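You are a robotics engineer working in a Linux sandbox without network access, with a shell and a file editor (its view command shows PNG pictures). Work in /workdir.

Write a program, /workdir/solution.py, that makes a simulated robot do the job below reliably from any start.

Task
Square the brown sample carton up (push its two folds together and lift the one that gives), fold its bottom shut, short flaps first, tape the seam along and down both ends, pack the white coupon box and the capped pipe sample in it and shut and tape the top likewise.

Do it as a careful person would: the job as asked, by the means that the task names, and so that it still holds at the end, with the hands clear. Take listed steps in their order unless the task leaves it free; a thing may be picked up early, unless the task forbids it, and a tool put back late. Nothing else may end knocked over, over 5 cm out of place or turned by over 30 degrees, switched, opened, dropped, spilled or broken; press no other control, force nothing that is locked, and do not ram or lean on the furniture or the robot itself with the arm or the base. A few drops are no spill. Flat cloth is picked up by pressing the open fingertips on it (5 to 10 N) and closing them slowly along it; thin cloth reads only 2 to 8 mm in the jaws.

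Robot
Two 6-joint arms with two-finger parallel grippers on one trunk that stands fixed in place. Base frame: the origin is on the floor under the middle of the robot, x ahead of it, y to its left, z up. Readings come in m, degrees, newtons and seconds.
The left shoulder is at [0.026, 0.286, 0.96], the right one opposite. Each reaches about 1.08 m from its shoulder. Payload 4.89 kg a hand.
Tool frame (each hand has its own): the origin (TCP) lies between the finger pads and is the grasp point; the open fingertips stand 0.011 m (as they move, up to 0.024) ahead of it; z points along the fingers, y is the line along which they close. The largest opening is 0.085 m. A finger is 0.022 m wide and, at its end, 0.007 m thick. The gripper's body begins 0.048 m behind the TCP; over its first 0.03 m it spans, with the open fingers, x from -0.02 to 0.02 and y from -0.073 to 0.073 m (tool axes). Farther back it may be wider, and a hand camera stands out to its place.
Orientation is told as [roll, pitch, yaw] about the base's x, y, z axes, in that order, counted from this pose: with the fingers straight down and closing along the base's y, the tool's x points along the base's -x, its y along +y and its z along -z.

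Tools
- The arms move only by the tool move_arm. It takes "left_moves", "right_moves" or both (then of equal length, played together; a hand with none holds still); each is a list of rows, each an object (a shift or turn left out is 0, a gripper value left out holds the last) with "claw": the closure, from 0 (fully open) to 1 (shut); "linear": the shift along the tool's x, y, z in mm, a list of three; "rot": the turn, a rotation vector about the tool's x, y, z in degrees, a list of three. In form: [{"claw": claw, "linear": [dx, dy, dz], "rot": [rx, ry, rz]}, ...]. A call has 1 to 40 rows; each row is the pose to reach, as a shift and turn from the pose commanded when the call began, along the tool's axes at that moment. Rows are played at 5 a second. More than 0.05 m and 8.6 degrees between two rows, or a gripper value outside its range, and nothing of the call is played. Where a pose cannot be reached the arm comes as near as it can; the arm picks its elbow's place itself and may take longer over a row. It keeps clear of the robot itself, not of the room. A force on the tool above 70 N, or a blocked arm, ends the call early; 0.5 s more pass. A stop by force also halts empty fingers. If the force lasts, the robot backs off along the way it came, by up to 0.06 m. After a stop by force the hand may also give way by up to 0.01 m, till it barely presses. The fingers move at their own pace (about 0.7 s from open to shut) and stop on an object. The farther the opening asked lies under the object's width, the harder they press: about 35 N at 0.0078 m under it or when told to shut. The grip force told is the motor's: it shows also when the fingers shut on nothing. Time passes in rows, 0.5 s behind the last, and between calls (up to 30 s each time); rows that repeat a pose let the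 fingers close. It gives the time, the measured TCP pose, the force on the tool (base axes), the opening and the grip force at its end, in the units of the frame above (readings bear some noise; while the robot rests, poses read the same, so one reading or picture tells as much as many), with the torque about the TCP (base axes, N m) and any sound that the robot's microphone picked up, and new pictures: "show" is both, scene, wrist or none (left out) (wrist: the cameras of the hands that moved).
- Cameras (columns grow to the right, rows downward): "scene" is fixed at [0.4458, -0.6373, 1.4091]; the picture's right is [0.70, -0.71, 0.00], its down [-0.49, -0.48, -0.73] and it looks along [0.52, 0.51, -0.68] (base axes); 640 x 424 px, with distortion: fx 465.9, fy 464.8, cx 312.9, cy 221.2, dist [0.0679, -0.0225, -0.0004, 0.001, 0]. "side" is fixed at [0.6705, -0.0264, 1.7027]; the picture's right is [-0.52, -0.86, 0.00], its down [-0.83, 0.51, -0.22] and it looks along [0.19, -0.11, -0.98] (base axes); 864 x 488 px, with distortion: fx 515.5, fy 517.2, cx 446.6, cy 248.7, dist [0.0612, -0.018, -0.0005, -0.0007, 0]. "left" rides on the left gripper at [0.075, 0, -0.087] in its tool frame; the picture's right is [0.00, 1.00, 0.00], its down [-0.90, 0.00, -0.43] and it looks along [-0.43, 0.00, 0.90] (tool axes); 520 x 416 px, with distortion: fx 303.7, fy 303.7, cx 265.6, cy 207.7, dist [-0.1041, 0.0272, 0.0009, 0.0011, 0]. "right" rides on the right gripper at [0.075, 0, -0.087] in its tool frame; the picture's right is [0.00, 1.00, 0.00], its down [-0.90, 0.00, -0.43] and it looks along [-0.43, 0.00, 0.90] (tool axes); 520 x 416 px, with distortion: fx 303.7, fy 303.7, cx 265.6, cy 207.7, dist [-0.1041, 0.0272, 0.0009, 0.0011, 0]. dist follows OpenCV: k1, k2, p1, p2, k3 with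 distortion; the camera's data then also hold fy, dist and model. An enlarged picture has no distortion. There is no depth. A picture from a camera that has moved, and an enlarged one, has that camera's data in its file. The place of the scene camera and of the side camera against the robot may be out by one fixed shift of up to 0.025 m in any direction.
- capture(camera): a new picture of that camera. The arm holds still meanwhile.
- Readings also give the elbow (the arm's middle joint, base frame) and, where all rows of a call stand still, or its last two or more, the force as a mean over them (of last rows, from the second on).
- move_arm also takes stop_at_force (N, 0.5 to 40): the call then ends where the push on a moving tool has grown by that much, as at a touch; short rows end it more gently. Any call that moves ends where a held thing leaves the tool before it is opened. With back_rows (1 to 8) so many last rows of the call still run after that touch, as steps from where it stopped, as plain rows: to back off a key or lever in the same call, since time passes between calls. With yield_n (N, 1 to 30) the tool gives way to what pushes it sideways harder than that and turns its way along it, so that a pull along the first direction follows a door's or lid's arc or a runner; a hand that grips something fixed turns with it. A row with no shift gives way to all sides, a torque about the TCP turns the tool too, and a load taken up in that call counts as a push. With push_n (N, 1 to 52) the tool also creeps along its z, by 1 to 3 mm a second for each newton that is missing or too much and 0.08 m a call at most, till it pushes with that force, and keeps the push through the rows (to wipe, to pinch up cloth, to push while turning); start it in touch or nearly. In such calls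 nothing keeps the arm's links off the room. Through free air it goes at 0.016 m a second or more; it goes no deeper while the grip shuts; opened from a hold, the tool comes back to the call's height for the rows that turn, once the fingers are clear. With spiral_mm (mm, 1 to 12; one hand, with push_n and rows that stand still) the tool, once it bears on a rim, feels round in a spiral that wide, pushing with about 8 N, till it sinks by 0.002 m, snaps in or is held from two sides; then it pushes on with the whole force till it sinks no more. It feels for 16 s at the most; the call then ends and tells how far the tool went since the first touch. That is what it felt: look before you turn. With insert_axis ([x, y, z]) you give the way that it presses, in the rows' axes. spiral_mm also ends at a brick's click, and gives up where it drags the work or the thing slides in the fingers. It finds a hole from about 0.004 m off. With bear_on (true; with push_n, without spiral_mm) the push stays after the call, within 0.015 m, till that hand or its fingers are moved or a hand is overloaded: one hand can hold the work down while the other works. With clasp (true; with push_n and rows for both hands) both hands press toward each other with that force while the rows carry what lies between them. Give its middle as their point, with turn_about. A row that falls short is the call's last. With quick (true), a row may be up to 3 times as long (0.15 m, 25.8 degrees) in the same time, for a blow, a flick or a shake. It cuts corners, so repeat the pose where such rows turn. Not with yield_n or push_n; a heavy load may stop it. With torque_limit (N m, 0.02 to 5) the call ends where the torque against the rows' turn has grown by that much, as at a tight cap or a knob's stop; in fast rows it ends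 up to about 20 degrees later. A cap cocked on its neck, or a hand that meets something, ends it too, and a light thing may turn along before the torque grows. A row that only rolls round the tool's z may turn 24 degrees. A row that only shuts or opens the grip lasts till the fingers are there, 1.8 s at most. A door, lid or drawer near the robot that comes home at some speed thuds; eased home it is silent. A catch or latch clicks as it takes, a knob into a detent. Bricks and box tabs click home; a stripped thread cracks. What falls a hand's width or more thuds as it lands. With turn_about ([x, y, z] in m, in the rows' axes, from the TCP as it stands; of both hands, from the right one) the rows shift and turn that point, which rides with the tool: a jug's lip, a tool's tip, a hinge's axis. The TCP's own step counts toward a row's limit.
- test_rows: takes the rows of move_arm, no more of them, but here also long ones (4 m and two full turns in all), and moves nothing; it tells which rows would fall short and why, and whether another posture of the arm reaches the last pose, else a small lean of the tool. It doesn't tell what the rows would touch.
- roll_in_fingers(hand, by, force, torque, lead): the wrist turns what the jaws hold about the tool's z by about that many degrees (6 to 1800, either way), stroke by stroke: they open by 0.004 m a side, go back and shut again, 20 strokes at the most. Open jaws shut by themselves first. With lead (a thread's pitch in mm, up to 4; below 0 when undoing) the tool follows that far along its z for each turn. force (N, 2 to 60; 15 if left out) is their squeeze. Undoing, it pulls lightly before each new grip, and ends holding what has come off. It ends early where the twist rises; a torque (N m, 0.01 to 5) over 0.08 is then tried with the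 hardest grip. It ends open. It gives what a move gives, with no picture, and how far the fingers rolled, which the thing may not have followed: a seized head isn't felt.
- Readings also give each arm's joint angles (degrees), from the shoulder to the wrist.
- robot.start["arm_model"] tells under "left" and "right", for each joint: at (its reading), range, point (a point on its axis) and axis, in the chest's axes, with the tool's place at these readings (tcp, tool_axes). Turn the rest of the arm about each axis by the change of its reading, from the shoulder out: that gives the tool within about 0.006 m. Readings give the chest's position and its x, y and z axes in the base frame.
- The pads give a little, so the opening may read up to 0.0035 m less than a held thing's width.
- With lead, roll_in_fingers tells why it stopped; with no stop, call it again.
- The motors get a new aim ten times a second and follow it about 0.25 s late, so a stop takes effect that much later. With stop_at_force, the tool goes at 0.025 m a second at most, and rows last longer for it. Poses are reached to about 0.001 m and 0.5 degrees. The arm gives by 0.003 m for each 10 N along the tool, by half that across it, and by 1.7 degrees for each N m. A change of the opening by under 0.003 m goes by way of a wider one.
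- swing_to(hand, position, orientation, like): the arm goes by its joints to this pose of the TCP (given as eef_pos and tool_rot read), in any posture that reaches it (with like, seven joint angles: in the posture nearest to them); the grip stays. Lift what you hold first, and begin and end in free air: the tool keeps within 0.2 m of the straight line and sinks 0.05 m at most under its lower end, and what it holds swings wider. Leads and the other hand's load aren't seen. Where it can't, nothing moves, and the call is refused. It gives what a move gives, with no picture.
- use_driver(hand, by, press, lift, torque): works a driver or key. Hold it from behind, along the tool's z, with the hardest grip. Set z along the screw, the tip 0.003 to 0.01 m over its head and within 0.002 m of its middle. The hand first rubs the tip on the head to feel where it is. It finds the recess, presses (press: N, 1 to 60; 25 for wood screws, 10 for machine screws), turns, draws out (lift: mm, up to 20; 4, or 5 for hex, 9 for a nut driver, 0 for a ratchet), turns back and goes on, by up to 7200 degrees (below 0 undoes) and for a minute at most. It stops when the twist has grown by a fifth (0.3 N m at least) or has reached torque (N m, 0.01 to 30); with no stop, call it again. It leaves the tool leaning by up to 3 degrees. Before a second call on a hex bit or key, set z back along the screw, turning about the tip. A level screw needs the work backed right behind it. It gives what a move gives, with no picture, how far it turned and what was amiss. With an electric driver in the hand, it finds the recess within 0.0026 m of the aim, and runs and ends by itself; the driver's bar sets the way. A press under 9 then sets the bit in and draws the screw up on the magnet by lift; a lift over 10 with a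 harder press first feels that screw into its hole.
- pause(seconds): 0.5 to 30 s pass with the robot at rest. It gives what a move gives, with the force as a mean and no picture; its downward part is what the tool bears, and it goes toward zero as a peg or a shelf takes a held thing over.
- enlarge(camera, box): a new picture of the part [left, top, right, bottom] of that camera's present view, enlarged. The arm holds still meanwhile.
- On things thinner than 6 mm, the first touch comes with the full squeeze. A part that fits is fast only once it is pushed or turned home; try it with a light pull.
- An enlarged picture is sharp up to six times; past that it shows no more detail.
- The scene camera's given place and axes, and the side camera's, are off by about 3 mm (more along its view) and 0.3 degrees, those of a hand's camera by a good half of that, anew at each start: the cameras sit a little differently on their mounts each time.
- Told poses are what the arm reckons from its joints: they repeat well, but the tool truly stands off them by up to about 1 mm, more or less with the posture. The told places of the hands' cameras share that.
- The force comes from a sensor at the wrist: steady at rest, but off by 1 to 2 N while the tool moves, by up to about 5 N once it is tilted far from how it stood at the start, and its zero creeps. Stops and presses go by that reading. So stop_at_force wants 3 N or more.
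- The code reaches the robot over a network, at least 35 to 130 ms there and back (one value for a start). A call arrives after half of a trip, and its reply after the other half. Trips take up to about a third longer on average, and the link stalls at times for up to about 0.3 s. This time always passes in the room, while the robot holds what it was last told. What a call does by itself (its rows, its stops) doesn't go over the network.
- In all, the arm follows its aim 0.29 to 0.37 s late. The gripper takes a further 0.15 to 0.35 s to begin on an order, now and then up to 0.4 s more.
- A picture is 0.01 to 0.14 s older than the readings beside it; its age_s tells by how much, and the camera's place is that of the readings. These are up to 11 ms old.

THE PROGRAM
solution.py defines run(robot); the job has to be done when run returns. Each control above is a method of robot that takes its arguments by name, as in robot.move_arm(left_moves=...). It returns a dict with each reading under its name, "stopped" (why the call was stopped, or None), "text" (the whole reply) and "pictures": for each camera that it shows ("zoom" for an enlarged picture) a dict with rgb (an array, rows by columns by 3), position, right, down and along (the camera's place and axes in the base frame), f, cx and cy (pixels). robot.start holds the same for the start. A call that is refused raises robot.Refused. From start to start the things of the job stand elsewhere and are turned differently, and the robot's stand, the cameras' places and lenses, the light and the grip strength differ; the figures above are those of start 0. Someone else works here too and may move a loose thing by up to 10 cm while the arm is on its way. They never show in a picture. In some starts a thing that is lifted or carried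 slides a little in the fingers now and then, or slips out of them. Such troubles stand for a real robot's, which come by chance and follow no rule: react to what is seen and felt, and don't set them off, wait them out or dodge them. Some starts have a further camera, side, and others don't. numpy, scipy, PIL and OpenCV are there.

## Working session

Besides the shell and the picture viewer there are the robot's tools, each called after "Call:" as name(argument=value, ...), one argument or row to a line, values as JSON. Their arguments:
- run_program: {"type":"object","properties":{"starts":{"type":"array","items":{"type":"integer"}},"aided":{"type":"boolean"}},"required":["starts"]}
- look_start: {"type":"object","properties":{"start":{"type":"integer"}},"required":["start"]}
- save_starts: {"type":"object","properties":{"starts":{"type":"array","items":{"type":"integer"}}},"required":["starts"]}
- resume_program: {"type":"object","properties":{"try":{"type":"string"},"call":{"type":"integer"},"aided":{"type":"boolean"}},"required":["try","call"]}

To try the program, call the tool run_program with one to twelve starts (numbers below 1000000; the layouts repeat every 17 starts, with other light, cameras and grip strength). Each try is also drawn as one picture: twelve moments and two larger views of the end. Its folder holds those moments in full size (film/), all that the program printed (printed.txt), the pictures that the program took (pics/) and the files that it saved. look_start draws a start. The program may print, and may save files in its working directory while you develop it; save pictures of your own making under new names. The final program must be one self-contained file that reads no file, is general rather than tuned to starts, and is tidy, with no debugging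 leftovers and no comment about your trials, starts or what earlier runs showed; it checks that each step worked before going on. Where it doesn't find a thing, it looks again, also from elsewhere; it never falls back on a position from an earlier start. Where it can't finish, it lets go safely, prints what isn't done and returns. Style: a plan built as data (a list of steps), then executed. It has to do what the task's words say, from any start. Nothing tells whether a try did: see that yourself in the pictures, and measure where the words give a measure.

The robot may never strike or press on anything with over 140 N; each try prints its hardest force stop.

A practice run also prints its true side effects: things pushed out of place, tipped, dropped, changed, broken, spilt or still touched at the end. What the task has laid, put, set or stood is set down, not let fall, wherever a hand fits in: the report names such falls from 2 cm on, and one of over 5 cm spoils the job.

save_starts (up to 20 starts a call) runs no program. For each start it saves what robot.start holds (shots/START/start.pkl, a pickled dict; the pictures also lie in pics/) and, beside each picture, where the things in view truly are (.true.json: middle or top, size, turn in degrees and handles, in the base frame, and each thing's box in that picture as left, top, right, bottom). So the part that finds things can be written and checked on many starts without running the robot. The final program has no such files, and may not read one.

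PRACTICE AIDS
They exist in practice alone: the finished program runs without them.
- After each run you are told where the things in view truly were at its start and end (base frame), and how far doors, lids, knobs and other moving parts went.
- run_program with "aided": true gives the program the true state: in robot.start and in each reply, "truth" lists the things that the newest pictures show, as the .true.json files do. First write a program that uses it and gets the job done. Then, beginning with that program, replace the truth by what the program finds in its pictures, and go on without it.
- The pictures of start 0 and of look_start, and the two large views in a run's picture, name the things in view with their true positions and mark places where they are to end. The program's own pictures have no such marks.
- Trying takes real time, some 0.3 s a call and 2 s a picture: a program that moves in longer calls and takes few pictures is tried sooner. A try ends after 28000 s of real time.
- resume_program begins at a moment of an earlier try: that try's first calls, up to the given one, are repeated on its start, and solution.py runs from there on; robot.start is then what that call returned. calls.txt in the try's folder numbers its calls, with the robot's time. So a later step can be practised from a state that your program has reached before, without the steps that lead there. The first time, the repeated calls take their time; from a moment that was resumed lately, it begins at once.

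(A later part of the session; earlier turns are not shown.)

```bash
cd /workdir; cat src/core.py src/things.py
```

```text
"""Squares up a flat carton, shuts and tapes its bottom, packs two samples, shuts and tapes its top."""
from collections import namedtuple
from dataclasses import dataclass, replace
from functools import partial
import itertools
import re

import cv2
import numpy as np
from scipy.optimize import least_squares
from scipy.spatial.transform import Rotation

LEFT, RIGHT = "left", "right"
HANDS = (LEFT, RIGHT)
SIDE = {LEFT: 1, RIGHT: -1}
X, Y, Z = np.eye(3)
FINGERS_DOWN = np.diag([-1.0, 1.0, -1.0])
FINGER_HALF_WIDTH = 0.011
JAW_SPAN = 0.085
TABLE = 0.74


class Failed(Exception):
    """A step did not work."""


# ---------------------------------------------------------------- poses

def unit(v):
    v = np.asarray(v, float)
    return v / np.linalg.norm(v)


def sin(degrees):
    return np.sin(np.radians(degrees))


def cos(degrees):
    return np.cos(np.radians(degrees))


def wrap(degrees, period=360.0):
    return (degrees + period / 2) % period - period / 2


def rot(axis, degrees):
    return Rotation.from_rotvec(unit(axis) * np.radians(degrees)).as_matrix()


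def pose(position=(0, 0, 0), axes=np.eye(3)):
    T = np.eye(4)
    T[:3, :3], T[:3, 3] = axes, position
    return T


def on_table(place):
    """The frame on the table top of a place given as (x, y, yaw)."""
    return pose((place[0], place[1], TABLE), rot(Z, place[2]))


def inverse(T):
    return pose(-T[:3, :3].T @ T[:3, 3], T[:3, :3].T)


def apply(T, points):
    return np.asarray(points, float) @ T[:3, :3].T + T[:3, 3]


def raised(T, height):
    return pose(Z * height) @ T


def turn_between(A, B):
    return np.degrees(Rotation.from_matrix(A[:3, :3].T @ B[:3, :3]).as_rotvec())


def blend(A, B, t):
    turn = Rotation.from_rotvec(np.radians(turn_between(A, B)) * t).as_matrix()
    return pose(A[:3, 3] + t * (B[:3, 3] - A[:3, 3]), A[:3, :3] @ turn)


def apart(a, b):
    """The distance between two places on the table."""
    return float(np.hypot(a[0] - b[0], a[1] - b[1]))


def pitched(degrees):
    """Tool axes with the fingers tipped forward from straight down."""
    return rot(Y, -degrees) @ FINGERS_DOWN


def leaning(hand, degrees):
    """Tool axes with the wrist and its camera leaning out to the hand's own side."""
    return rot(Z, -90 * SIDE[hand]) @ pitched(degrees)


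def claw_for(opening):
    return 1 - opening / JAW_SPAN


def fingertip_reach(claw):
    return np.interp(claw, [0, 0.2, 0.4, 0.7, 1], [0.011, 0.0165, 0.0205, 0.0235, 0.024])


def fingertips_at(point, axes, claw, edge=0):
    """The tool pose that brings the fingertips' middle, or an edge (1: on the camera's side), to a point."""
    return pose(np.asarray(point, float) - axes @ [edge * FINGER_HALF_WIDTH, 0, fingertip_reach(claw)], axes)


# ---------------------------------------------------------------- arms

class Arms:
    """Moves the hands through poses given in the base frame."""

    def __init__(self, robot):
        self.robot = robot
        self.reading = robot.start
        self.feet = {hand: robot.start["arm_model"][hand]["point"][0] for hand in HANDS}
        self.told = {}
        self.holding = {}
        self.sounds = []
        self.resync(HANDS)

    def measured(self, hand):
        turn = Rotation.from_euler("xyz", self.reading[hand + "_tool_rot"], degrees=True)
        return pose(self.reading[hand + "_eef_pos"], turn.as_matrix() @ FINGERS_DOWN)

    def force(self, hand):
        return np.array(self.reading[hand + "_wrist_force"], float)

    def opening(self, hand):
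        return self.reading[hand + "_opening"]

    def resync(self, hands):
        self.told.update({hand: self.measured(hand) for hand in hands})

    def move(self, ways, speed=0.2, spin=40.0, claw=None, hold=0, **options):
        """Takes each hand through its pose or list of poses; returns why they stopped short, if they did."""
        rows = self._rows(ways, speed, spin)
        rows += [rows[-1]] * hold
        while rows:
            part = list(itertools.takewhile(self._within_half_turn, rows[:40]))
            moves = {hand + "_moves": [self._step(hand, row[hand], claw) for row in part] for hand in ways}
            self.reading = self.robot.move_arm(**moves, **options)
            self.told.update(part[-1])
            text, stop = self.reading["text"], self.reading["stopped"]
            self.sounds += re.findall(r"\w+", " ".join(re.findall(r"heard: (.*)", text)))
            if stop:
                self.resync(HANDS)
                if "left the tool" not in stop or any(hand in self.holding for hand in ways):
                    return stop
                left_at = re.search(r"row (\d+)", text)
                rest = rows[int(left_at[1]) - 1 if left_at else 0:] or rows[-1:]
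                rows = self._rows({hand: [row[hand] for row in rest] for hand in ways}, speed, spin)
                continue
            short = [hand for hand in ways if hand + " hand out of reach" in text]
            if short:
                self.resync(short)
                return "the pose is out of reach"
            rows = rows[len(part):]
        return None

    def go(self, ways, **options):
        stop = self.move(ways, **options)
        if stop:
            raise Failed("a move ended early: " + stop)

    def set_claw(self, hands, claw):
        self.holding = {hand: thing for hand, thing in self.holding.items() if hand not in hands}
        self.move({hand: self.told[hand] for hand in hands}, claw=claw, hold=3)

    def grip(self, hands, thing, width):
        """Shuts the fingers on a thing of that width."""
        self.set_claw(hands, 1.0)
        self.holding.update(dict.fromkeys(hands, thing))
        self.check_grip(hands, width)

    def check_grip(self, hands, width):
        for hand in hands:
            if not max(0.0015, width - 0.005) < self.opening(hand) < width + 0.005:
                raise Failed(f"the {hand} fingers stand {self.opening(hand):.4f} m apart, not {width:.4f} m")

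    def load(self, hand):
        """What a hand has gripped and not lost."""
        return self.holding.get(hand) if self.opening(hand) > 0.0015 else None

    def press_down(self, hand, at_height, force):
        """Lowers the fingers, from just over a surface, until they bear on it with that force."""
        free, height = self.force(hand)[2], -0.007
        for _ in range(5):
            self.go({hand: at_height(height)}, speed=0.04, hold=2)
            missing = force - (self.force(hand)[2] - free)
            if abs(missing) < 3:
                return
            height -= np.clip(missing * 0.0006, -0.006, 0.006)
        raise Failed(f"the {hand} fingers find nothing firm to press on")

    def reaches(self, hand, poses):
        try:
            reply = self.robot.test_rows(**{hand + "_moves": [self._step(hand, T, None) for T in poses]})
        except self.robot.Refused:
            return False
        return "fall short" not in reply["text"]

    def _rows(self, ways, speed, spin):
        ways = {hand: [self.told[hand], *np.reshape(way, (-1, 4, 4))] for hand, way in ways.items()}
        rows = []
        for k in range(max(map(len, ways.values())) - 1):
            legs = {hand: (way[min(k, len(way) - 1)], way[min(k + 1, len(way) - 1)]) for hand, way in ways.items()}
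            seconds = max(max(np.linalg.norm(B[:3, 3] - A[:3, 3]) / speed, np.linalg.norm(turn_between(A, B)) / spin)
                          for A, B in legs.values())
            count = max(1, int(np.ceil(5 * seconds - 1e-6)))
            rows += [{hand: blend(A, B, (i + 1) / count) for hand, (A, B) in legs.items()} for i in range(count)]
        return rows

    def _within_half_turn(self, row):
        return all(np.linalg.norm(turn_between(self.told[hand], T)) < 165 for hand, T in row.items())

    def _step(self, hand, T, claw):
        step = {"linear": ((inverse(self.told[hand]) @ T)[:3, 3] * 1000).tolist(),
                "rot": turn_between(self.told[hand], T).tolist()}
        if claw is not None:
            step["claw"] = float(claw)
        return step


# ---------------------------------------------------------------- the things of the job

CARD = 0.0036
HALF_LENGTH, HALF_WIDTH = 0.11, 0.075
SHORT_HINGE, LONG_HINGE, FLAP = 0.047, 0.0505, 0.075
BOTTOM, TOP = "bottom", "top"
OPEN, HALF_SHUT, SHUT = 0.0, 50.0, 90.0
FLAT, SQUARE = 2.0, 90.0
TAPE_WIDTH, TAPE_LEG = 0.048, 0.05
LYING = np.column_stack([Y, Z, X])


@dataclass(frozen=True, eq=False)
class Carton:
    """The carton's shape. Its own x runs along the seams, its z from the bottom to the top.

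    attitude: its own axes in the frame of its place on the table
    corner: the angle between two walls at the folds
    bottom, top: how far the short and the long flaps of that end are folded in
    """
    attitude: np.ndarray
    corner: float = FLAT
    bottom: tuple = (OPEN, OPEN)
    top: tuple = (OPEN, OPEN)
    name = "carton"

    def panels(self):
        """The corners of each wall and of its bottom and top flap, around the carton's middle."""
        slant = HALF_WIDTH * np.array([-cos(self.corner), sin(self.corner), 0])
        posts = [i * HALF_LENGTH * X + j * slant for i, j in ((-1, -1), (1, -1), (1, 1), (-1, 1))]
        panels = []
        for k in range(4):
            is_long = k % 2 == 0
            along = unit(posts[(k + 1) % 4] - posts[k])
            out = np.cross(along, Z)
            a, b = posts[k] + out * CARD / 2, posts[(k + 1) % 4] + out * CARD / 2
            hinge = Z * (LONG_HINGE if is_long else SHORT_HINGE)
            slot = along * (0.002 if is_long else 0.004)
            panels.append([a - hinge, b - hinge, b + hinge, a + hinge])
            for sign, folds in ((-1, self.bottom), (1, self.top)):
                flap = FLAP * (sign * Z * cos(folds[is_long]) - out * sin(folds[is_long]))
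                c, d = a + slot + sign * hinge, b - slot + sign * hinge
                panels.append([c, d, d + flap, c + flap])
        return np.array(panels) @ self.attitude.T

    def middle_height(self):
        return max(CARD / 2 * abs(unit(np.cross(b - a, d - a))[2]) - min(a[2], b[2], c[2], d[2])
                   for a, b, c, d in self.panels())

    def turned(self, axis, degrees):
        return replace(self, attitude=rot(axis, degrees) @ self.attitude)

    def folded(self, end, short, long):
        return replace(self, **{end: (short, long)})


def ring(centre, radius, height, count=16):
    return np.array([[centre[0], centre[1], height] + radius * rot(Z, 360 * k / count) @ X for k in range(count)])


def grid(xs, ys, *heights):
    return np.array(list(itertools.product(xs, ys, heights)))


class Thing:
    """A loose thing: points all over its outside, and the attitudes in which it can lie, the usual one first."""

    def __init__(self, name, hull, attitudes):
        self.name, self.hull = name, np.vstack(hull)
        self.rests = [self.resting(attitude) for attitude in attitudes]

    def resting(self, attitude):
        """Its own frame over a place on the table when it touches the table in that attitude."""
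        return pose(-Z * (self.hull @ attitude[2]).min(), attitude)


class Gun(Thing):
    """The tape gun: x runs from the handle to the nose, y to the blade's side, z up from its side plate."""
    FLAT, ON_ROLL, FACE_DOWN, ON_ROLLER = range(4)
    height = 0.029
    handle, handle_half_size, handle_rounding = np.array([0.003, 0, 0.032]), np.array([0.065, 0.011, 0.017]), 0.007
    roll, roll_radius = np.array([0.129, 0.0265, 0.0]), 0.054
    roller, roller_radius = np.array([0.2355, -0.0325, 0.0]), 0.012
    plate = np.array([[55, -15, 0], [55, 41, 0], [160, 42, 0], [241, -29, 0], [235, -39, 0], [190, -27, 0]]) / 1000
    middle = np.array([0.094, 0.018, 0.029])
    grasp = pose([0.043, 0, 0.03], pitched(35))

    def __init__(self):
        rims = [ring(centre, radius, self.height + z, 36) for z in (-0.025, 0.025)
                for centre, radius in ((self.roll, self.roll_radius), (self.roller, self.roller_radius))]
        super().__init__("tape gun", [grid([-0.06], (-0.011, 0.011), 0.017, 0.047), self.plate, *rims],
                         [np.eye(3), rot(Y, -21) @ rot(X, -90), rot(Y, -3) @ rot(X, 180), rot(Y, -6.5) @ rot(X, 90)])

    def shifted_grasp(self, shift):
        """The grasp moved by so many mm along the gun's x, y and z, and turned by degrees about its y and z."""
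        return pose(self.grasp[:3, 3] + shift[:3] / 1000, rot(Z, shift[4]) @ rot(Y, shift[3]) @ self.grasp[:3, :3])


GUN = Gun()
BOX = Thing("coupon box", [grid(np.linspace(-0.045, 0.045, 9), (-0.025, 0, 0.025), -0.016, 0.016)],
            [np.eye(3), rot(X, 90)])
PIPE = Thing("pipe sample", [ring((0, 0), 0.0255, z, 24) for z in (-0.022, 0, 0.022)], [np.eye(3), rot(X, 90)])
SAMPLES = (BOX, PIPE)


@dataclass(frozen=True, eq=False)
class Lie:
    """Where a loose thing lies, in which of its rests, and how well the pictures bear that out."""
    thing: Thing
    rest: int
    place: np.ndarray
    score: float = 0.0

    def frame(self):
        return on_table(self.place) @ self.thing.rests[self.rest]

    def size(self):
        return np.ptp(apply(self.thing.rests[self.rest], self.thing.hull), axis=0)

    def outline(self):
        return apply(self.frame(), self.thing.hull)[:, :2]

    def is_round(self):
        return self.thing is PIPE and self.rest == 0
```

```bash
cd /workdir; cat src/vision.py src/eyes.py
```

```text
# ---------------------------------------------------------------- seeing

SLOPES = 12
RED, ORANGE, PALE, BLUE = range(SLOPES, SLOPES + 4)


def ramp(values, low, high):
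    return np.clip((values - low) / (high - low), 0, 1)


def log_levels(rgb, blur):
    return np.log(cv2.GaussianBlur(rgb.astype(np.float32), (0, 0), blur) + 15).transpose(2, 0, 1)


def evidence(rgb):
    """Maps of a picture, from 0 to 1: the edges of each slope, then each colour."""
    r, g, b = log_levels(rgb, 0.7)
    tones = np.dstack([(r + g + b) / 3, 2 * (r - g), 1.2 * (g - b)])
    du, dv = (cv2.Sobel(tones, cv2.CV_32F, i, 1 - i, scale=1 / 8) for i in (1, 0))
    v, u = np.mgrid[-6:7, -6:7]
    maps = []
    for angle in np.arange(SLOPES) * 180 / SLOPES:
        c, s = float(cos(angle)), float(sin(angle))
        streak = np.exp(-(u * c + v * s) ** 2 / 16 - (v * c - u * s) ** 2 / 0.5)
        across, along = (np.linalg.norm(cv2.filter2D(d, -1, streak / streak.sum()), axis=2)
                         for d in (dv * c - du * s, du * c + dv * s))
        strength = np.maximum(across - 1.5 * along, 0)
        maps.append(strength / (strength + 0.025))
    red = ramp(r - g, 0.6, 0.8) * ramp(g - b, 0.45, 0.25)
    maps += [red, ramp(g - b, 0.55, 0.7), ramp(r - b, 0.35, 0.2) * ramp(b, 3.9, 4.2), ramp(b - r, 0.25, 0.5)]
    return np.array(maps, np.float32)


class View:
    """A picture of a hand's camera, with that hand's own fingers blanked out."""

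    def __init__(self, picture, tool, opening):
        self.picture = picture
        self.camera = pose(picture["position"], np.column_stack([picture[k] for k in ("right", "down", "along")]))
        self.maps = evidence(picture["rgb"])
        self.clear = np.pad(np.ones(np.subtract(self.maps.shape[1:], 4), np.uint8), 2)
        self.spread = {}
        tip, inner = fingertip_reach(claw_for(opening)), opening / 2
        for side, part in itertools.product((-1, 1), (
                ((-0.012, 0.012), (inner - 0.002, inner + 0.015), (tip - 0.04, tip + 0.001)),
                ((-0.021, 0.021), (inner - 0.004, 0.075), (-0.058, tip - 0.037)))):
            corners = np.array(list(itertools.product(*part))) * [1, side, 1]
            outline = np.column_stack(self.pixels(*apply(inverse(self.camera) @ tool, corners).T))
            cv2.fillConvexPoly(self.clear, cv2.convexHull(outline.astype(np.int32)), 0)

    def pixels(self, x, y, z):
        """Columns and rows of points given in the camera's frame."""
        p = self.picture
        k1, k2, p1, p2, k3 = map(float, p.get("dist", np.zeros(5)))
        z = np.maximum(z, 0.005)
        x, y = np.clip(x / z, -2, 2), np.clip(y / z, -2, 2)
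        r2 = x * x + y * y
        scale = 1 + r2 * (k1 + r2 * (k2 + r2 * k3)) + 2 * (p1 * y + p2 * x)
        return p["f"] * (x * scale + p2 * r2) + p["cx"], p.get("fy", p["f"]) * (y * scale + p1 * r2) + p["cy"]

    def warmth(self, points):
        """How much more red than blue shows at each point; NaN where the picture does not show it."""
        r, _, b = log_levels(self.picture["rgb"], 1.5)
        u, v = self.pixels(*np.moveaxis(apply(inverse(self.camera), points), -1, 0))
        spots = np.clip(v, 0, r.shape[0] - 1).astype(int), np.clip(u, 0, r.shape[1] - 1).astype(int)
        return np.where(self.clear[spots], (r - b)[spots], np.nan)

    def red_outline(self, last_row):
        """Rays, in the camera's frame, along the convex outline of the largest red patch."""
        p = self.picture
        r, g, b = log_levels(p["rgb"], 1)
        red = cv2.morphologyEx(((r - g > 0.45) & (g - b < 0.45)).astype(np.uint8), cv2.MORPH_OPEN, np.ones((7, 7)))
        patches = cv2.findContours(red, cv2.RETR_EXTERNAL, cv2.CHAIN_APPROX_NONE)[0]
        hull = cv2.convexHull(max(patches, key=cv2.contourArea, default=np.zeros((1, 1, 2), np.int32)))[:, 0]
        edge = np.vstack([np.linspace(a, b, 1 + abs(b - a).max()) for a, b in loop(hull)])[::4]
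        edge = edge[(edge > 2).all(axis=1) & (edge < (red.shape[1] - 3, last_row)).all(axis=1), None]
        if len(edge) < 40:
            raise Failed("the gun's handle does not show in the hand")
        lens = np.array([[p["f"], 0, p["cx"]], [0, p.get("fy", p["f"]), p["cy"]], [0, 0, 1]])
        flat = cv2.undistortPoints(edge, lens, np.array(p.get("dist", np.zeros(5)), float))[:, 0]
        return np.column_stack([flat, np.ones(len(flat))])

    def tolerant_maps(self, slack):
        """The maps with each edge widened by so many pixels and set against its surroundings."""
        slack = int(round(slack))
        if slack not in self.spread:
            disc = cv2.getStructuringElement(cv2.MORPH_ELLIPSE, (2 * slack + 1,) * 2)
            maps = self.maps * self.clear
            for k in range(SLOPES):
                wide = cv2.dilate(maps[k], disc)
                maps[k] = wide - cv2.blur(wide, (31 + 6 * slack,) * 2)
            self.spread[slack] = maps * self.clear
        return self.spread[slack]

    def match(self, model, frames, slack):
        """How well the model shows in each of the frames, which share their axes, give or take slack metres."""
        seen = inverse(self.camera) @ frames
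        middle = pose(seen[:, :3, 3].mean(axis=0), seen[0, :3, :3])
        shown = model.visible_from(inverse(middle)[:3, 3])
        points, layers = model.points[shown], model.layers[shown]
        du, dv = np.subtract(self.pixels(*apply(middle, points + 0.001 * model.tangents[shown]).T),
                             self.pixels(*apply(middle, points).T))
        layers = np.where(layers < SLOPES, np.rint(np.arctan2(dv, du) / np.pi * SLOPES).astype(int) % SLOPES, layers)
        offsets, origins = (points @ middle[:3, :3].T).astype(np.float32), seen[:, :3, 3].astype(np.float32)
        u, v = self.pixels(*(origins[:, k, None] + offsets[:, k] for k in range(3)))
        maps = self.tolerant_maps(slack * self.picture["f"] / np.linalg.norm(apply(middle, points.mean(axis=0))))
        u = np.clip(u + 0.5, 0, maps.shape[2] - 1).astype(np.int32)
        v = np.clip(v + 0.5, 0, maps.shape[1] - 1).astype(np.int32)
        weights = model.weights[shown]
        return maps[layers, v, u] @ weights / weights[weights > 0].sum()


class Model:
    """What a thing looks like: points on its edges, points of known colour and the panels that hide them."""

    def __init__(self, panels, edges, spacing, patches=()):
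        self.panels = np.array(panels, float)
        marks = []
        for a, b in np.array(edges, float):
            count = max(1, round(np.linalg.norm(b - a) / spacing))
            marks += [(a + (b - a) * (k + 0.5) / count, unit(b - a), 0, 1.0) for k in range(count)]
        edge_count = len(marks)
        for colour, share, points in patches:
            marks += [(point, np.zeros(3), colour, share * edge_count / len(points)) for point in points]
        self.points, self.tangents, self.layers, self.weights = map(np.array, zip(*marks))
        self.radius = np.linalg.norm(self.points[:, :2], axis=1).max()

    def visible_from(self, eye):
        corner = self.panels[:, 0]
        a, b = self.panels[:, 1] - corner, self.panels[:, 3] - corner
        normal = np.cross(a, b)
        normal /= np.linalg.norm(normal, axis=1, keepdims=True)
        point_side = np.einsum("npk,pk->np", self.points[:, None] - corner, normal)
        eye_side = np.einsum("pk,pk->p", eye - corner, normal)
        behind = point_side * np.sign(eye_side) < -0.0025
        share = point_side / np.where(behind, point_side - eye_side, 1)
        hit = self.points[:, None] + share[..., None] * (eye - self.points)[:, None] - corner
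        s, t = (np.einsum("npk,pk->np", hit, e) / (e * e).sum(axis=1) for e in (a, b))
        return ~(behind & (abs(s - 0.5) < 0.51) & (abs(t - 0.5) < 0.51)).any(axis=1)


def loop(points):
    return list(zip(points, np.roll(points, -1, axis=0)))


def rectangle(low, high, height):
    return grid((low[0], high[0]), (low[1], high[1]), height)[[0, 1, 3, 2]]


def prism(top, depth):
    """The panels and edges of an upright body with that top."""
    foot = top - depth * Z
    panels = [[a, b, b - depth * Z, a - depth * Z] for a, b in loop(top)]
    panels += [rectangle(face.min(axis=0), face.max(axis=0), face[0, 2]) for face in (top, foot)]
    return panels, loop(top) + loop(foot) + (list(zip(top, foot)) if len(top) == 4 else [])


def tape_track(end, y):
    """The corners of a line along the tape of one end, in the carton's own frame."""
    x, z = HALF_LENGTH + CARD, LONG_HINGE + CARD / 2
    return np.array([[-x, y, z - TAPE_LEG], [-x, y, z], [x, y, z], [x, y, z - TAPE_LEG]]) * [1, 1, 1 if end == TOP else -1]


def carton_model(carton):
    frame = pose(carton.middle_height() * Z, carton.attitude)
    panels = carton.panels() + carton.middle_height() * Z
    edges = []
    for k, (wall, *flaps) in enumerate(panels.reshape(4, 3, 4, 3)):
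        edges.append((wall[[1, 2]] + panels[(3 * k + 3) % 12][[0, 3]]) / 2)
        for flap, folds in zip(flaps, (carton.bottom, carton.top)):
            edges += loop(flap)[0 if folds[k % 2 == 0] else 1:1 if folds == (SHUT, SHUT) else 4]
    for end in (BOTTOM, TOP):
        if getattr(carton, end) == (SHUT, SHUT):
            for side in (-1, 1):
                edges += loop(apply(frame, tape_track(end, side * TAPE_WIDTH / 2)))[:3]
    return Model(panels, edges, 0.01)


def box_model(rest):
    *half, height = Lie(BOX, rest, None).size() * [0.5, 0.5, 1]
    along, across = np.linspace(-0.036, 0.036, 7), half[1] * np.array([-1, 1])
    around = np.vstack([grid(along, across + [-0.025, 0.025], height / 2),
                        grid((-0.07, 0.07), np.linspace(*across, 4), height / 2)])
    return Model(*prism(rectangle(np.negative(half), half, height), height), 0.005,
                 [(PALE, 0.2, grid(along, np.linspace(*0.72 * across, 3), height)), (PALE, -0.2, around),
                  (BLUE, 0.1, grid(along, 0.64 * across, height))])


def pipe_model(rest):
    radius, _, half_height = PIPE.hull.max(axis=0)
    frame = PIPE.rests[rest]
    caps = [ring((0, 0), r * radius, z * half_height) for r in (0.4, 0.88) for z in (-1, 1)]
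    caps += [ring((0, 0), radius, z * half_height) for z in (-0.85, 0.85)]
    panels, edges = prism(ring((0, 0), radius, half_height, 24), 2 * half_height)
    return Model(apply(frame, panels), apply(frame, edges), 0.004,
                 [(RED, 0.7, apply(frame, np.vstack(caps))), (RED, -0.6, ring((0, 0), 1.9 * radius, half_height)),
                  (ORANGE, -0.6, ring((0, 0), 1.9 * radius, 2 * half_height))])


def gun_model(rest):
    frame = GUN.rests[rest]
    faces = GUN.height + np.array([-0.025, 0.025])
    parts = [prism(rectangle((-0.06, -0.01), (0.064, 0.01), 0.046), 0.028),
             prism(ring(GUN.roll, GUN.roll_radius, faces[1], 24), 0.05),
             prism(ring(GUN.roller, GUN.roller_radius, faces[1], 12), 0.05),
             ([rectangle((0.055, -0.02), (0.18, 0.041), 0.003)], loop(GUN.plate) + loop(ring(GUN.roll, 0.037, faces[1], 24)))]
    panels, edges = (apply(frame, sum(lists, [])) for lists in zip(*parts))
    along = np.linspace(-0.05, 0.05, 9)
    handle = np.vstack([grid(along, (-0.005, 0.005), 0.018, 0.046), grid(along, (-0.01, 0.01), 0.024, 0.04)])
    patches = [(RED, 0.3, handle), (RED, 0.12, ring(GUN.roll, 0.028, faces[1])),
               (ORANGE, 0.12, np.vstack([ring(GUN.roll, 0.046, z) for z in faces])),
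               (ORANGE, 0.12, np.vstack([ring(GUN.roll, GUN.roll_radius, z) for z in (0.014, 0.044)])),
               (PALE, 0.08, grid(np.linspace(0.07, 0.17, 5), (-0.005, 0.025), 0.0))]
    return Model(panels, edges, 0.007, [(colour, share, apply(frame, points)) for colour, share, points in patches])


def scan(views, model, floor, middle, reach, step):
    """Scores the places on a grid around the middle; gives the best (score, place) for each turn."""
    steps = (step, step, np.degrees(1.3 * step / model.radius))
    xs, ys, turns = (m + s * np.arange(-np.ceil(r / s), np.ceil(r / s) + 1) for m, r, s in zip(middle, reach, steps))
    spots = grid(xs, ys, floor)
    found = []
    for turn in turns:
        frames = np.tile(pose(axes=rot(Z, turn)), (len(spots), 1, 1))
        frames[:, :3, 3] = spots
        scores = np.mean([view.match(model, frames, 0.6 * step) for view in views], axis=0)
        found.append((scores.max(), np.array([*spots[scores.argmax(), :2], turn])))
    return sorted(found, key=lambda pair: -pair[0])


def locate(views, model, middle, reach, floor=TABLE):
    """The best (score, place) of a model, searched from coarse to fine within reach of the middle."""
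    turning = 1 if reach[2] else 0
    found = scan(views, model, floor, middle, reach, 0.009)
    for keep, span, step in ((4, 0.009, 0.003), (2, 0.003, 0.001)):
        near = (span, span, turning * np.degrees(1.3 * span / model.radius))
        found = sorted((scan(views, model, floor, place, near, step)[0] for _, place in found[:keep]),
                       key=lambda pair: -pair[0])
    return found[0]


MODELS = {thing: [model_of(rest) for rest in range(len(thing.rests))]
          for thing, model_of in ((BOX, box_model), (PIPE, pipe_model), (GUN, gun_model))}
TURN_RANGES = {BOX: (90, 90), PIPE: (0, 90), GUN: (180,) * 4}
LEAST_SCORE = {BOX: 0.33, PIPE: 0.42, GUN: 0.35, Carton: 0.12}
SURE_SCORE = 0.43


class Eyes:
    """Finds the things of the job in the pictures of the hands' cameras."""

    def __init__(self, robot, arms):
        self.robot, self.arms = robot, arms

    def views(self, hands):
        return [View(self.robot.capture(camera=hand)["pictures"][hand], self.arms.measured(hand), self.arms.opening(hand))
                for hand in hands]

    def find_carton(self, shapes, views, middle, reach):
        """The shape that fits best and its place, or None."""
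        score, place, shape = max(((*locate(views, carton_model(shape), middle, reach), shape) for shape in shapes),
                                  key=lambda found: found[0])
        return (shape, place) if score > LEAST_SCORE[Carton] else None

    def find_thing(self, thing, views, near, reach, floor=TABLE):
        """How a thing lies within reach of a point, or None."""
        best, lie = LEAST_SCORE[thing], None
        for rest, model in enumerate(MODELS[thing]):
            score, place = locate(views, model, (*near[:2], 0), (reach, reach, TURN_RANGES[thing][rest]), floor)
            if score > best:
                best, lie = score, Lie(thing, rest, place, score)
            if thing is GUN and rest == Gun.FLAT and score > SURE_SCORE:
                break
        return lie

    def hand_on_gun(self, as_gripped=None):
        """The right hand's shift on the gun (see Gun.shifted_grasp), from the handle's outline in its own camera.

        The outline leaves some play, so the fit leans toward the shift that was seen when the gun was gripped.
        """
        view, = self.views([RIGHT])
        rays = view.red_outline(300)
        camera = inverse(self.arms.measured(RIGHT)) @ view.camera
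        depths = np.geomspace(0.015, 0.2, 100)
        guess, pull = (np.zeros(5), [0.3, 0.3, 0.3, 1, 1]) if as_gripped is None else (as_gripped, [0.3, 1, 1.5, 1, 1])

        def misses(shift):
            points = apply(GUN.shifted_grasp(shift) @ camera, rays[:, None] * depths[:, None])
            beyond = abs(points - GUN.handle) - GUN.handle_half_size + GUN.handle_rounding
            distance = np.linalg.norm(np.maximum(beyond, 0), axis=2) + np.minimum(beyond.max(axis=2), 0)
            pixels = ((distance - GUN.handle_rounding) / depths).min(axis=1) * view.picture["f"]
            return np.concatenate([np.arcsinh(pixels), (shift - guess) * pull])

        fit = least_squares(misses, guess, ftol=1e-4)
        if np.median(abs(fit.fun)) > np.arcsinh(15):
            raise Failed("the gun's handle lies askew in the hand")
        return fit.x

    def taped_shares(self, carton, place, end, views):
        """How much tape shows on one end wall, along the seam and on the other end wall, each from 0 to 1."""
        frame = on_table(place) @ pose(carton.middle_height() * Z, carton.attitude)
        tracks = np.array([apply(frame, tape_track(end, y * TAPE_WIDTH)) for y in (0, -0.9, 0.9)])
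        shares = []
        for face in range(3):
            points = np.linspace(tracks[:, face], tracks[:, face + 1], 12)[2:-2]
            normal = frame[:3, :3] @ (-X, Z if end == TOP else -Z, X)[face]
            facing = [view for view in views if unit(view.camera[:3, 3] - points[0, 0]) @ normal > 0.2]
            tints = np.reshape([view.warmth(points) for view in facing], (-1, *points.shape[:2]))
            shares.append((tints[..., 0] - np.fmax(tints[..., 1], tints[..., 2]) > 0.2).any(axis=0).mean())
        return shares
```

```bash
cd /workdir; sed -n 1,420p src/job.py
```

```text
# ---------------------------------------------------------------- the bench

WORK_X = 0.735
CLEAR_HEIGHT = TABLE + 0.3
SEARCH_POINTS = {LEFT: [(0.82, 0.15), (0.8, -0.02), (0.9, 0.35), (0.68, 0.3)],
                 RIGHT: [(0.78, -0.5), (0.88, -0.25), (0.8, -0.72)]}


def for_both(function):
    return {hand: function(hand) for hand in HANDS}


def way_down(grip, height):
    """The poses that lead from high over the table to so far over a grip."""
    return [pose([-0.05, 0, height + 0.12]) @ grip, raised(grip, height)]


def gaps(points, others):
    """The distance from each of the points to the nearest of the others."""
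    return np.linalg.norm(points[:, None] - others[None], axis=2).min(axis=1)


class Bench:
    """What is known of the things on the table, and the moves for looking at them."""

    def __init__(self, robot):
        self.arms = Arms(robot)
        self.eyes = Eyes(robot, self.arms)
        self.carton = Carton(LYING)
        self.carton_place = None
        self.outcomes = []
        self.lies = {}
        self.packed = {}
        self.gun_home = None
        self.gun_grasp = GUN.grasp
        self.as_gripped = None
        self.spot = np.array([WORK_X, -0.15, 0.0])
        self.taping_spot = np.array([WORK_X - 0.01, -0.05, 0.0])

    def lift_clear(self, hands):
        told = self.arms.told
        self.arms.move({h: raised(told[h], max(0, CLEAR_HEIGHT - told[h][2, 3])) for h in hands})

    def withdraw(self, hands=HANDS):
        """Lifts the hands clear and brings them, open, to where they overlook the work spot."""
        self.lift_clear(hands)
        self.arms.go({h: pose([self.spot[0] - 0.1, self.spot[1] + SIDE[h] * 0.2, TABLE + 0.42],
                              rot(X, -28 * SIDE[h]) @ pitched(5)) for h in hands}, claw=0.0, hold=2)
        self.arms.resync(hands)

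    def view_of(self, hand, point, slant=0):
        """Takes a hand over a point of the table, or slanted to one side of it, for a picture."""
        self.lift_clear([hand])
        position = [min(point[0] - 0.13, 0.85), point[1] - 0.36 * sin(slant), CLEAR_HEIGHT + 0.02]
        self.arms.move({hand: pose(position, rot(X, slant) @ pitched(8))}, claw=0.0, hold=2)
        return self.eyes.views([hand])[0]

    def see_carton(self, *shapes):
        """Steps back and looks where the carton is and which of the shapes it has; returns that shape."""
        shapes = shapes or [self.carton]
        whole_table = ((0.82, -0.15, 0), (0.2, 0.35, 50))
        area = whole_table if self.carton_place is None else (self.carton_place, (0.11, 0.11, 25))
        self.withdraw()
        found = self.eyes.find_carton(shapes, self.eyes.views(HANDS), *area)
        if found is None:
            views = [self.view_of(hand, (0.8, -0.15 + 0.2 * SIDE[hand])) for hand in (RIGHT, LEFT)]
            found = self.eyes.find_carton(shapes, views, *whole_table)
        if found is None:
            self.carton_place = None
            raise Failed("the carton is nowhere in sight")
        self.carton, self.carton_place = found
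        return self.carton

    def see(self, thing, hand):
        """Looks for a thing near its last place; unless it shows clearly there, searches the table from above."""
        eyes, found = self.eyes, []
        if thing in self.lies:
            found.append(eyes.find_thing(thing, eyes.views([hand]), self.lies[thing].place, 0.11))
        for point in SEARCH_POINTS[hand]:
            if not any(lie and lie.score > SURE_SCORE for lie in found):
                found.append(eyes.find_thing(thing, [self.view_of(hand, point)], point, 0.3))
        if not any(found):
            raise Failed(f"the {thing.name} is nowhere in sight")
        self.lies[thing] = max(filter(None, found), key=lambda lie: lie.score)
        return self.lies[thing]

    def close_in(self, thing, hand, choose_grip, opening):
        """Hovers over a thing until a look from there confirms its place, then lowers the open fingers around it."""
        for _ in range(5):
            before = self.lies[thing]
            grip = choose_grip(before)
            self.arms.go({hand: way_down(grip, 0.08)}, claw=claw_for(opening), hold=2)
            now = self.see(thing, hand)
            if now.rest == before.rest and gaps(now.outline(), before.outline()).max() < 0.008:
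                grip = choose_grip(now)
                self.arms.go({hand: raised(grip, 0.07)}, claw=claw_for(opening))
                self.arms.go({hand: grip}, stop_at_force=8)
                return grip
        raise Failed(f"the {thing.name} does not stay in its place")

    def obstacles(self, but):
        """Points on the carton and on the loose things but one."""
        frame = raised(on_table(self.carton_place), self.carton.middle_height())
        a, b, _, d = apply(frame, self.carton.panels()).transpose(1, 0, 2)
        return np.vstack([a + s * (b - a) + t * (d - a) for s in np.linspace(0, 1, 15) for t in np.linspace(0, 1, 7)]
                         + [apply(lie.frame(), thing.hull) for thing, lie in self.lies.items() if thing is not but])


def survey(bench):
    bench.see_carton()
    bench.gun_home = bench.see(GUN, RIGHT).place
    for sample in SAMPLES:
        bench.see(sample, LEFT)
    gun_edge = bench.lies[GUN].outline()[:, 1].max()
    bench.spot[1] = np.clip(-0.05, gun_edge + 0.3, gun_edge + 0.58)
    bench.taping_spot[1] = np.clip(-0.05, gun_edge + 0.2, gun_edge + 0.58)


def check_survey(bench):
    if bench.carton_place is None or any(thing not in bench.lies for thing in (GUN, *SAMPLES)):
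        raise Failed("not all things were found")


def check_shape(bench):
    """Makes sure that the carton has the first of the shapes that the step can leave."""
    if bench.see_carton(*bench.outcomes) is not bench.outcomes[0]:
        raise Failed("the carton does not have the shape that it should")


# ---------------------------------------------------------------- the samples

HAND_BALLS = np.array([(0, 0.043, 0.005, 0.012), (0, -0.043, 0.005, 0.012), (0, 0.05, -0.055, 0.025),
                       (0, -0.05, -0.055, 0.025), (0, 0, -0.11, 0.05), (0.075, 0, -0.1, 0.03)])


def sample_grip(bench, lie):
    """The most upright grip that is in reach and keeps the hand off the other things."""
    x, y, yaw = lie.place
    if lie.is_round():
        yaws = [(turn, abs(turn) / 30) for turn in range(-110, 71, 20)]
    else:
        yaws = [(wrap(yaw + skew + 20, 180) - 20, 2 * abs(skew)) for skew in (0, -14, 14, -28, 28)]
    obstacles = bench.obstacles(but=lie.thing)
    options = []
    for pitch, (turn, cost) in itertools.product((0, 15, 30, 45), yaws):
        depth = max(0.021, lie.size()[2] - 0.024) - 0.006 * sin(pitch)
        grip = fingertips_at([x, y, TABLE + lie.size()[2] - depth], rot(Z, turn) @ pitched(pitch), 0.4)
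        crowding = (HAND_BALLS[:, 3] - gaps(apply(grip, HAND_BALLS[:, :3]), obstacles)).max()
        options.append((pitch + cost + 4000 * max(0, crowding), grip))
    for _, grip in sorted(options, key=lambda option: option[0]):
        if bench.arms.reaches(LEFT, [raised(grip, 0.09), grip]):
            return grip
    raise Failed(f"the {lie.thing.name} is out of reach")


def pick(bench, sample):
    grip = bench.close_in(sample, LEFT, lambda lie: sample_grip(bench, lie), 0.078)
    bench.arms.grip([LEFT], sample, bench.lies[sample].size()[1])
    return grip


def put_aside(bench, sample, grip, height):
    """Carries the gripped sample to a free place beside the work spot."""
    arms, lie = bench.arms, bench.lies[sample]
    obstacles = bench.obstacles(but=sample)[:, :2]
    goals = [replace(lie, place=bench.spot + [dx, 0.245, 0]) for dx in (-0.05, 0.07, 0.01, -0.08, 0.12)]
    goal = max(goals, key=lambda option: min(gaps(option.outline(), obstacles).min(), 0.045))
    yaw = np.degrees(np.arctan2(-grip[0, 1], grip[1, 1]))
    put = on_table(goal.place) @ inverse(on_table([*lie.place[:2], yaw])) @ grip
    arms.go({LEFT: [raised(grip, height), raised(put, height), raised(put, 0.02)]}, speed=0.12, hold=1)
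    bench.lies[sample] = goal
    arms.move({LEFT: raised(put, -0.004)}, speed=0.015, stop_at_force=4)
    arms.set_claw([LEFT], claw_for(0.07))
    arms.go({LEFT: raised(put, 0.09)}, hold=2)
    bench.see(sample, LEFT)


def in_the_way(bench):
    """The samples that lie on the work spot, or too far off to be taken straight from above."""
    lies = sorted((bench.lies[sample] for sample in SAMPLES), key=lambda lie: -lie.place[1])
    return [lie.thing for lie in lies
            if lie.outline()[:, 1].min() < bench.spot[1] + 0.2 or apart(lie.place, bench.arms.feet[LEFT]) > 0.86]


def make_room(bench):
    for sample in in_the_way(bench):
        put_aside(bench, sample, pick(bench, sample), 0.055)


def check_room(bench):
    for sample in SAMPLES:
        bench.view_of(LEFT, bench.lies[sample].place)
        bench.see(sample, LEFT)
    if in_the_way(bench):
        raise Failed("a sample still lies in the way")


def over_carton(bench, height, tilt=0):
    """The left hand over the middle of the open carton, tilted about its knuckles."""
    return on_table(bench.carton_place) @ pose(Z * (height + 0.074), rot(Y, tilt) @ leaning(LEFT, 0)) @ pose(0.074 * Z)


def pack(bench, sample):
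    """Sets a sample down on the carton's floor, beside the middle, on the side that is still free."""
    arms = bench.arms
    bring_back(bench, bench.spot, 0.025)
    bench.view_of(LEFT, bench.lies[sample].place)
    bench.see(sample, LEFT)
    grip = pick(bench, sample)
    if grip[2, 2] > -0.99:
        put_aside(bench, sample, grip, 0.2)
        grip = pick(bench, sample)
    far_side_taken = any(lie.place[0] > bench.carton_place[0] for lie in bench.packed.values())

    def inside(height, tilt):
        return over_carton(bench, grip[2, 3] - TABLE + 3 * CARD + height, tilt if far_side_taken else -tilt)

    arms.go({LEFT: [raised(grip, 0.2), inside(0.19, 0)]}, hold=1)
    arms.go({LEFT: [inside(0.05, 0), inside(0.04, 20)]}, spin=15, stop_at_force=12)
    if not arms.move({LEFT: inside(0.01, 20)}, stop_at_force=10):
        arms.move({LEFT: inside(-0.01, 20)}, speed=0.012, stop_at_force=4)
    arms.set_claw([LEFT], claw_for(bench.lies[sample].size()[1] + 0.01))
    way_out = [inside(0.012, 17), inside(0.035, 14), inside(0.06, 0), inside(0.19, 0)]
    arms.go({LEFT: [T for T in way_out if T[2, 3] > arms.told[LEFT][2, 3]]}, speed=0.06)


def check_packed(bench, sample):
    bench.see_carton()
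    bench.arms.go({LEFT: [over_carton(bench, z) for z in (0.3, 0.23)]}, hold=2)
    lie = bench.eyes.find_thing(sample, bench.eyes.views([LEFT]), bench.carton_place, 0.085, TABLE + 2 * CARD)
    bench.withdraw()
    if lie is None:
        raise Failed(f"the {sample.name} does not show in the carton")
    bench.packed[sample] = lie
    del bench.lies[sample]


# ---------------------------------------------------------------- squaring up and turning

def blank_place(bench):
    return bench.spot - [0, HALF_WIDTH, 0]


def slide_blank(bench):
    """Slides the flat carton to the work spot under the fingertips of both hands."""
    arms = bench.arms

    def finger(hand, frame, height):
        point = apply(frame, [0, 0.14 * SIDE[hand], 0.0105 - 0.002 * SIDE[hand] + height])
        return fingertips_at(point, rot(Z, -50 * SIDE[hand]) @ pitched(35), 1.0, 1)

    bench.see_carton()
    start, goal = on_table(bench.carton_place), on_table(blank_place(bench))
    arms.go(for_both(lambda h: [finger(h, start, z) for z in (0.12, 0.05)]), claw=1.0, hold=1)
    arms.go(for_both(lambda h: finger(h, start, 0.012)), stop_at_force=10)
    arms.go(for_both(lambda h: finger(h, start, -0.004)), speed=0.03, hold=2)
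    arms.go(for_both(lambda h: [finger(h, blend(start, goal, t), -0.004) for t in np.linspace(0, 1, 9)]),
            speed=0.08, hold=2)
    bench.carton_place = blank_place(bench)


def check_blank(bench):
    bench.see_carton()
    if apart(bench.carton_place, blank_place(bench)) > 0.025 or abs(bench.carton_place[2]) > 7:
        raise Failed("the flat carton is not on the work spot")


def push_folds(bench):
    """Pushes the two folds together and lifts the one that gives, until the carton is square."""
    arms = bench.arms
    frame = on_table(bench.carton_place) @ pose([0, HALF_WIDTH, 0])

    def finger(hand, corner, squeeze):
        if hand == LEFT:
            lean = np.interp(corner, [45, 80], [0, 28])
            height = 0.002 + 2 * FINGER_HALF_WIDTH * sin(lean)
            y = HALF_LENGTH + CARD * sin(corner) - squeeze
        else:
            lean = 0
            height = 2 * HALF_WIDTH * sin(corner) + CARD * (1 - cos(corner)) - np.interp(corner, [10, 50], [0.0032, 0.011])
            y = -HALF_LENGTH - 2 * HALF_WIDTH * cos(corner) - CARD * sin(corner) + squeeze
        return frame @ fingertips_at([0, y, height], leaning(hand, lean), 0.4, -1)

    arms.go(for_both(lambda h: [raised(finger(h, FLAT, -0.01), z) for z in (0.15, 0.06)]), claw=0.4, hold=1)
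    arms.go(for_both(lambda h: finger(h, FLAT, -0.01)), stop_at_force=8)
    arms.go(for_both(lambda h: finger(h, FLAT, 0.015)), speed=0.02, hold=2)
    arms.go(for_both(lambda h: finger(h, 10, 0.015)), speed=0.015, hold=2)
    arms.go(for_both(lambda h: finger(h, 15, 0.006)), speed=0.02, hold=2)
    for a, b in ((15, 45), (45, 70), (70, 92)):
        arms.go(for_both(lambda h: [finger(h, w, 0.005) for w in np.linspace(a, b, 7)]), speed=0.06, hold=2)
    arms.go(for_both(lambda h: [finger(h, w, 0.003) for w in np.linspace(92, 25, 14)]), speed=0.06, hold=2)
    arms.go(for_both(lambda h: finger(h, 25, -0.012)), speed=0.06)


def check_opened(bench):
    if bench.see_carton(*[replace(bench.carton, corner=w) for w in (FLAT, *range(24, 52, 3))]).corner == FLAT:
        raise Failed("the carton still lies flat")


def stand_up(bench):
    """By its short bottom flaps, bends the carton past square so that it stays square, and stands it bottom up."""
    arms, lying = bench.arms, bench.carton
    square = replace(lying, corner=SQUARE)
    bench.outcomes = [square.turned(Y, 90), *[replace(lying, corner=w) for w in range(27, 112, 7)]]
    frame = on_table(bench.carton_place) @ pose([0, HALF_WIDTH * cos(lying.corner), 0])

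    def on_flap(hand, corner, twist=0):
        middle = np.array([-0.1, SIDE[hand] * HALF_LENGTH - HALF_WIDTH * cos(corner), CARD + HALF_WIDTH * sin(corner)])
        wall = rot(X, 90 - corner - twist)
        return frame @ pose(middle + wall @ [0, SIDE[hand] * CARD / 2, SIDE[hand] * 0.004], wall @ pitched(62))

    def bend(corners, twist=0):
        arms.go(for_both(lambda h: [raised(on_flap(h, w, twist), 0.005) for w in corners]), spin=25, hold=3)

    back = pose([0, 0, -0.062])
    arms.go(for_both(lambda h: [raised(on_flap(h, lying.corner) @ back, z) for z in (0.12, 0)]), claw=0.68, hold=1)
    arms.go(for_both(lambda h: on_flap(h, lying.corner)), stop_at_force=8)
    arms.grip(HANDS, lying, CARD)
    bend(np.linspace(lying.corner, 135, 16))
    bend([135], twist=2)
    bend(np.linspace(135, SQUARE, 8))
    grips = for_both(lambda h: inverse(raised(frame, square.middle_height())) @ on_flap(h, SQUARE))
    roll_over(bench, square, grips, bench.spot - 0.03 * X)
    arms.set_claw(HANDS, 0.55)


def roll_over(bench, carton, grips, place):
    """Tips the held carton away from the robot by a quarter turn, just clear of the table."""
    def hand_at(hand, angle, clearance):
        height = carton.turned(Y, angle).middle_height() + clearance
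        return on_table(place) @ pose(Z * height, rot(Y, angle)) @ grips[hand]

    bench.arms.go(for_both(lambda h: [hand_at(h, a, 0.008) for a in range(0, 91, 5)]), speed=0.1, spin=25, hold=2)
    bench.arms.go(for_both(lambda h: hand_at(h, 90, 0.001)), speed=0.02, hold=2)
    bench.carton_place = place.copy()


def clasp(bench, pitch):
    """Clasps the carton between the hands; returns their poses about its middle."""
    arms, carton = bench.arms, bench.carton
    middle = raised(on_table(bench.carton_place), carton.middle_height())
    half_width = abs(carton.attitude[1]) @ [HALF_LENGTH, HALF_WIDTH, 0] + CARD

    def at_wall(hand, clearance):
        point = SIDE[hand] * (half_width + clearance) * Y + 0.01 * carton.attitude[:, 2]
        return fingertips_at(point, rot(Y, -pitch) @ leaning(hand, 42), 0.35, -1)

    arms.go(for_both(lambda h: raised(middle @ at_wall(h, 0.03), 0.15)), claw=0.35, hold=1)
    arms.go(for_both(lambda h: middle @ at_wall(h, 0.03)), stop_at_force=12)
    arms.go(for_both(lambda h: middle @ at_wall(h, -0.005)), speed=0.03, hold=2)
    return for_both(lambda h: at_wall(h, -0.005))


def unclasp(bench):
    bench.arms.go(for_both(lambda h: pose(SIDE[h] * 0.035 * Y) @ bench.arms.told[h]), speed=0.04)


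def tip_over(bench):
    bench.outcomes = [bench.carton.turned(Y, 90), bench.carton]
    roll_over(bench, bench.carton, clasp(bench, 60), bench.spot)
    unclasp(bench)


def bring_back(bench, place, slack):
    """Carries the carton to its place if it has been shoved farther than that from it."""
    if apart(bench.carton_place, place) > slack or abs(bench.carton_place[2]) > 12:
        start, goal = (raised(on_table(p), bench.carton.middle_height()) for p in (bench.carton_place, place))
        way = [*(raised(blend(start, goal, t), 0.006) for t in np.linspace(0, 1, 7)), goal]
        grips = clasp(bench, 30)
        bench.arms.go(for_both(lambda h: [frame @ grips[h] for frame in way]), speed=0.06, spin=20, hold=2)
        bench.carton_place = place.copy()
        unclasp(bench)
        bench.see_carton()


def swing(bench, degrees, place):
    """Turns the standing carton on the table by one of its upright long flaps."""
    arms, carton = bench.arms, bench.carton
    bench.outcomes = [carton.turned(Z, degrees), carton]
    grip = pose(axes=rot(Z, 0 if degrees > 0 else 90)) @ pose(
        [0, HALF_WIDTH + CARD / 2, carton.middle_height() + LONG_HINGE + 0.058], FINGERS_DOWN)
    start, goal = on_table(bench.carton_place), on_table(place + [0, 0, degrees])
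    arms.go({LEFT: raised(start @ grip, 0.06)}, claw=0.5, hold=1)
    arms.go({LEFT: start @ grip}, stop_at_force=6)
    arms.grip([LEFT], carton, CARD)
    arms.go({LEFT: [blend(start, goal, t) @ grip for t in np.linspace(0, 1, 13)]}, spin=30, hold=2)
    arms.set_claw([LEFT], 0.5)
    bench.carton_place = place.copy()


def turn_crosswise(bench):
    swing(bench, 90, bench.spot)


def turn_lengthwise(bench):
    swing(bench, -90, bench.taping_spot)


# ---------------------------------------------------------------- the flaps

def reach_for_flaps(bench, offset, hinge, lean, claw):
    """Lowers each hand outside the flap on its side; returns the move that bends both flaps through some angles."""
    frame = raised(on_table(bench.carton_place), bench.carton.middle_height() + hinge)

    def pusher(hand, angle):
        side, axes = SIDE[hand], leaning(hand, lean(angle))
        flap = rot(X, side * angle)
        out = side * flap[:, 1]
        standoff = CARD / 2 + FINGER_HALF_WIDTH * abs(out @ axes[:, 0])
        return frame @ fingertips_at(side * (offset + CARD / 2) * Y + 0.055 * flap[:, 2] + standoff * out, axes, claw)

    def sweep(start, end, **options):
        bench.arms.go(for_both(lambda h: [pusher(h, a) for a in np.linspace(start, end, 13)]), speed=0.08, **options)

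    bench.arms.go(for_both(lambda h: raised(pusher(h, -25), 0.06)), claw=claw, hold=1)
    bench.arms.go(for_both(lambda h: pusher(h, -25)), stop_at_force=12)
    return sweep


def fold_short_flaps(bench, end):
```

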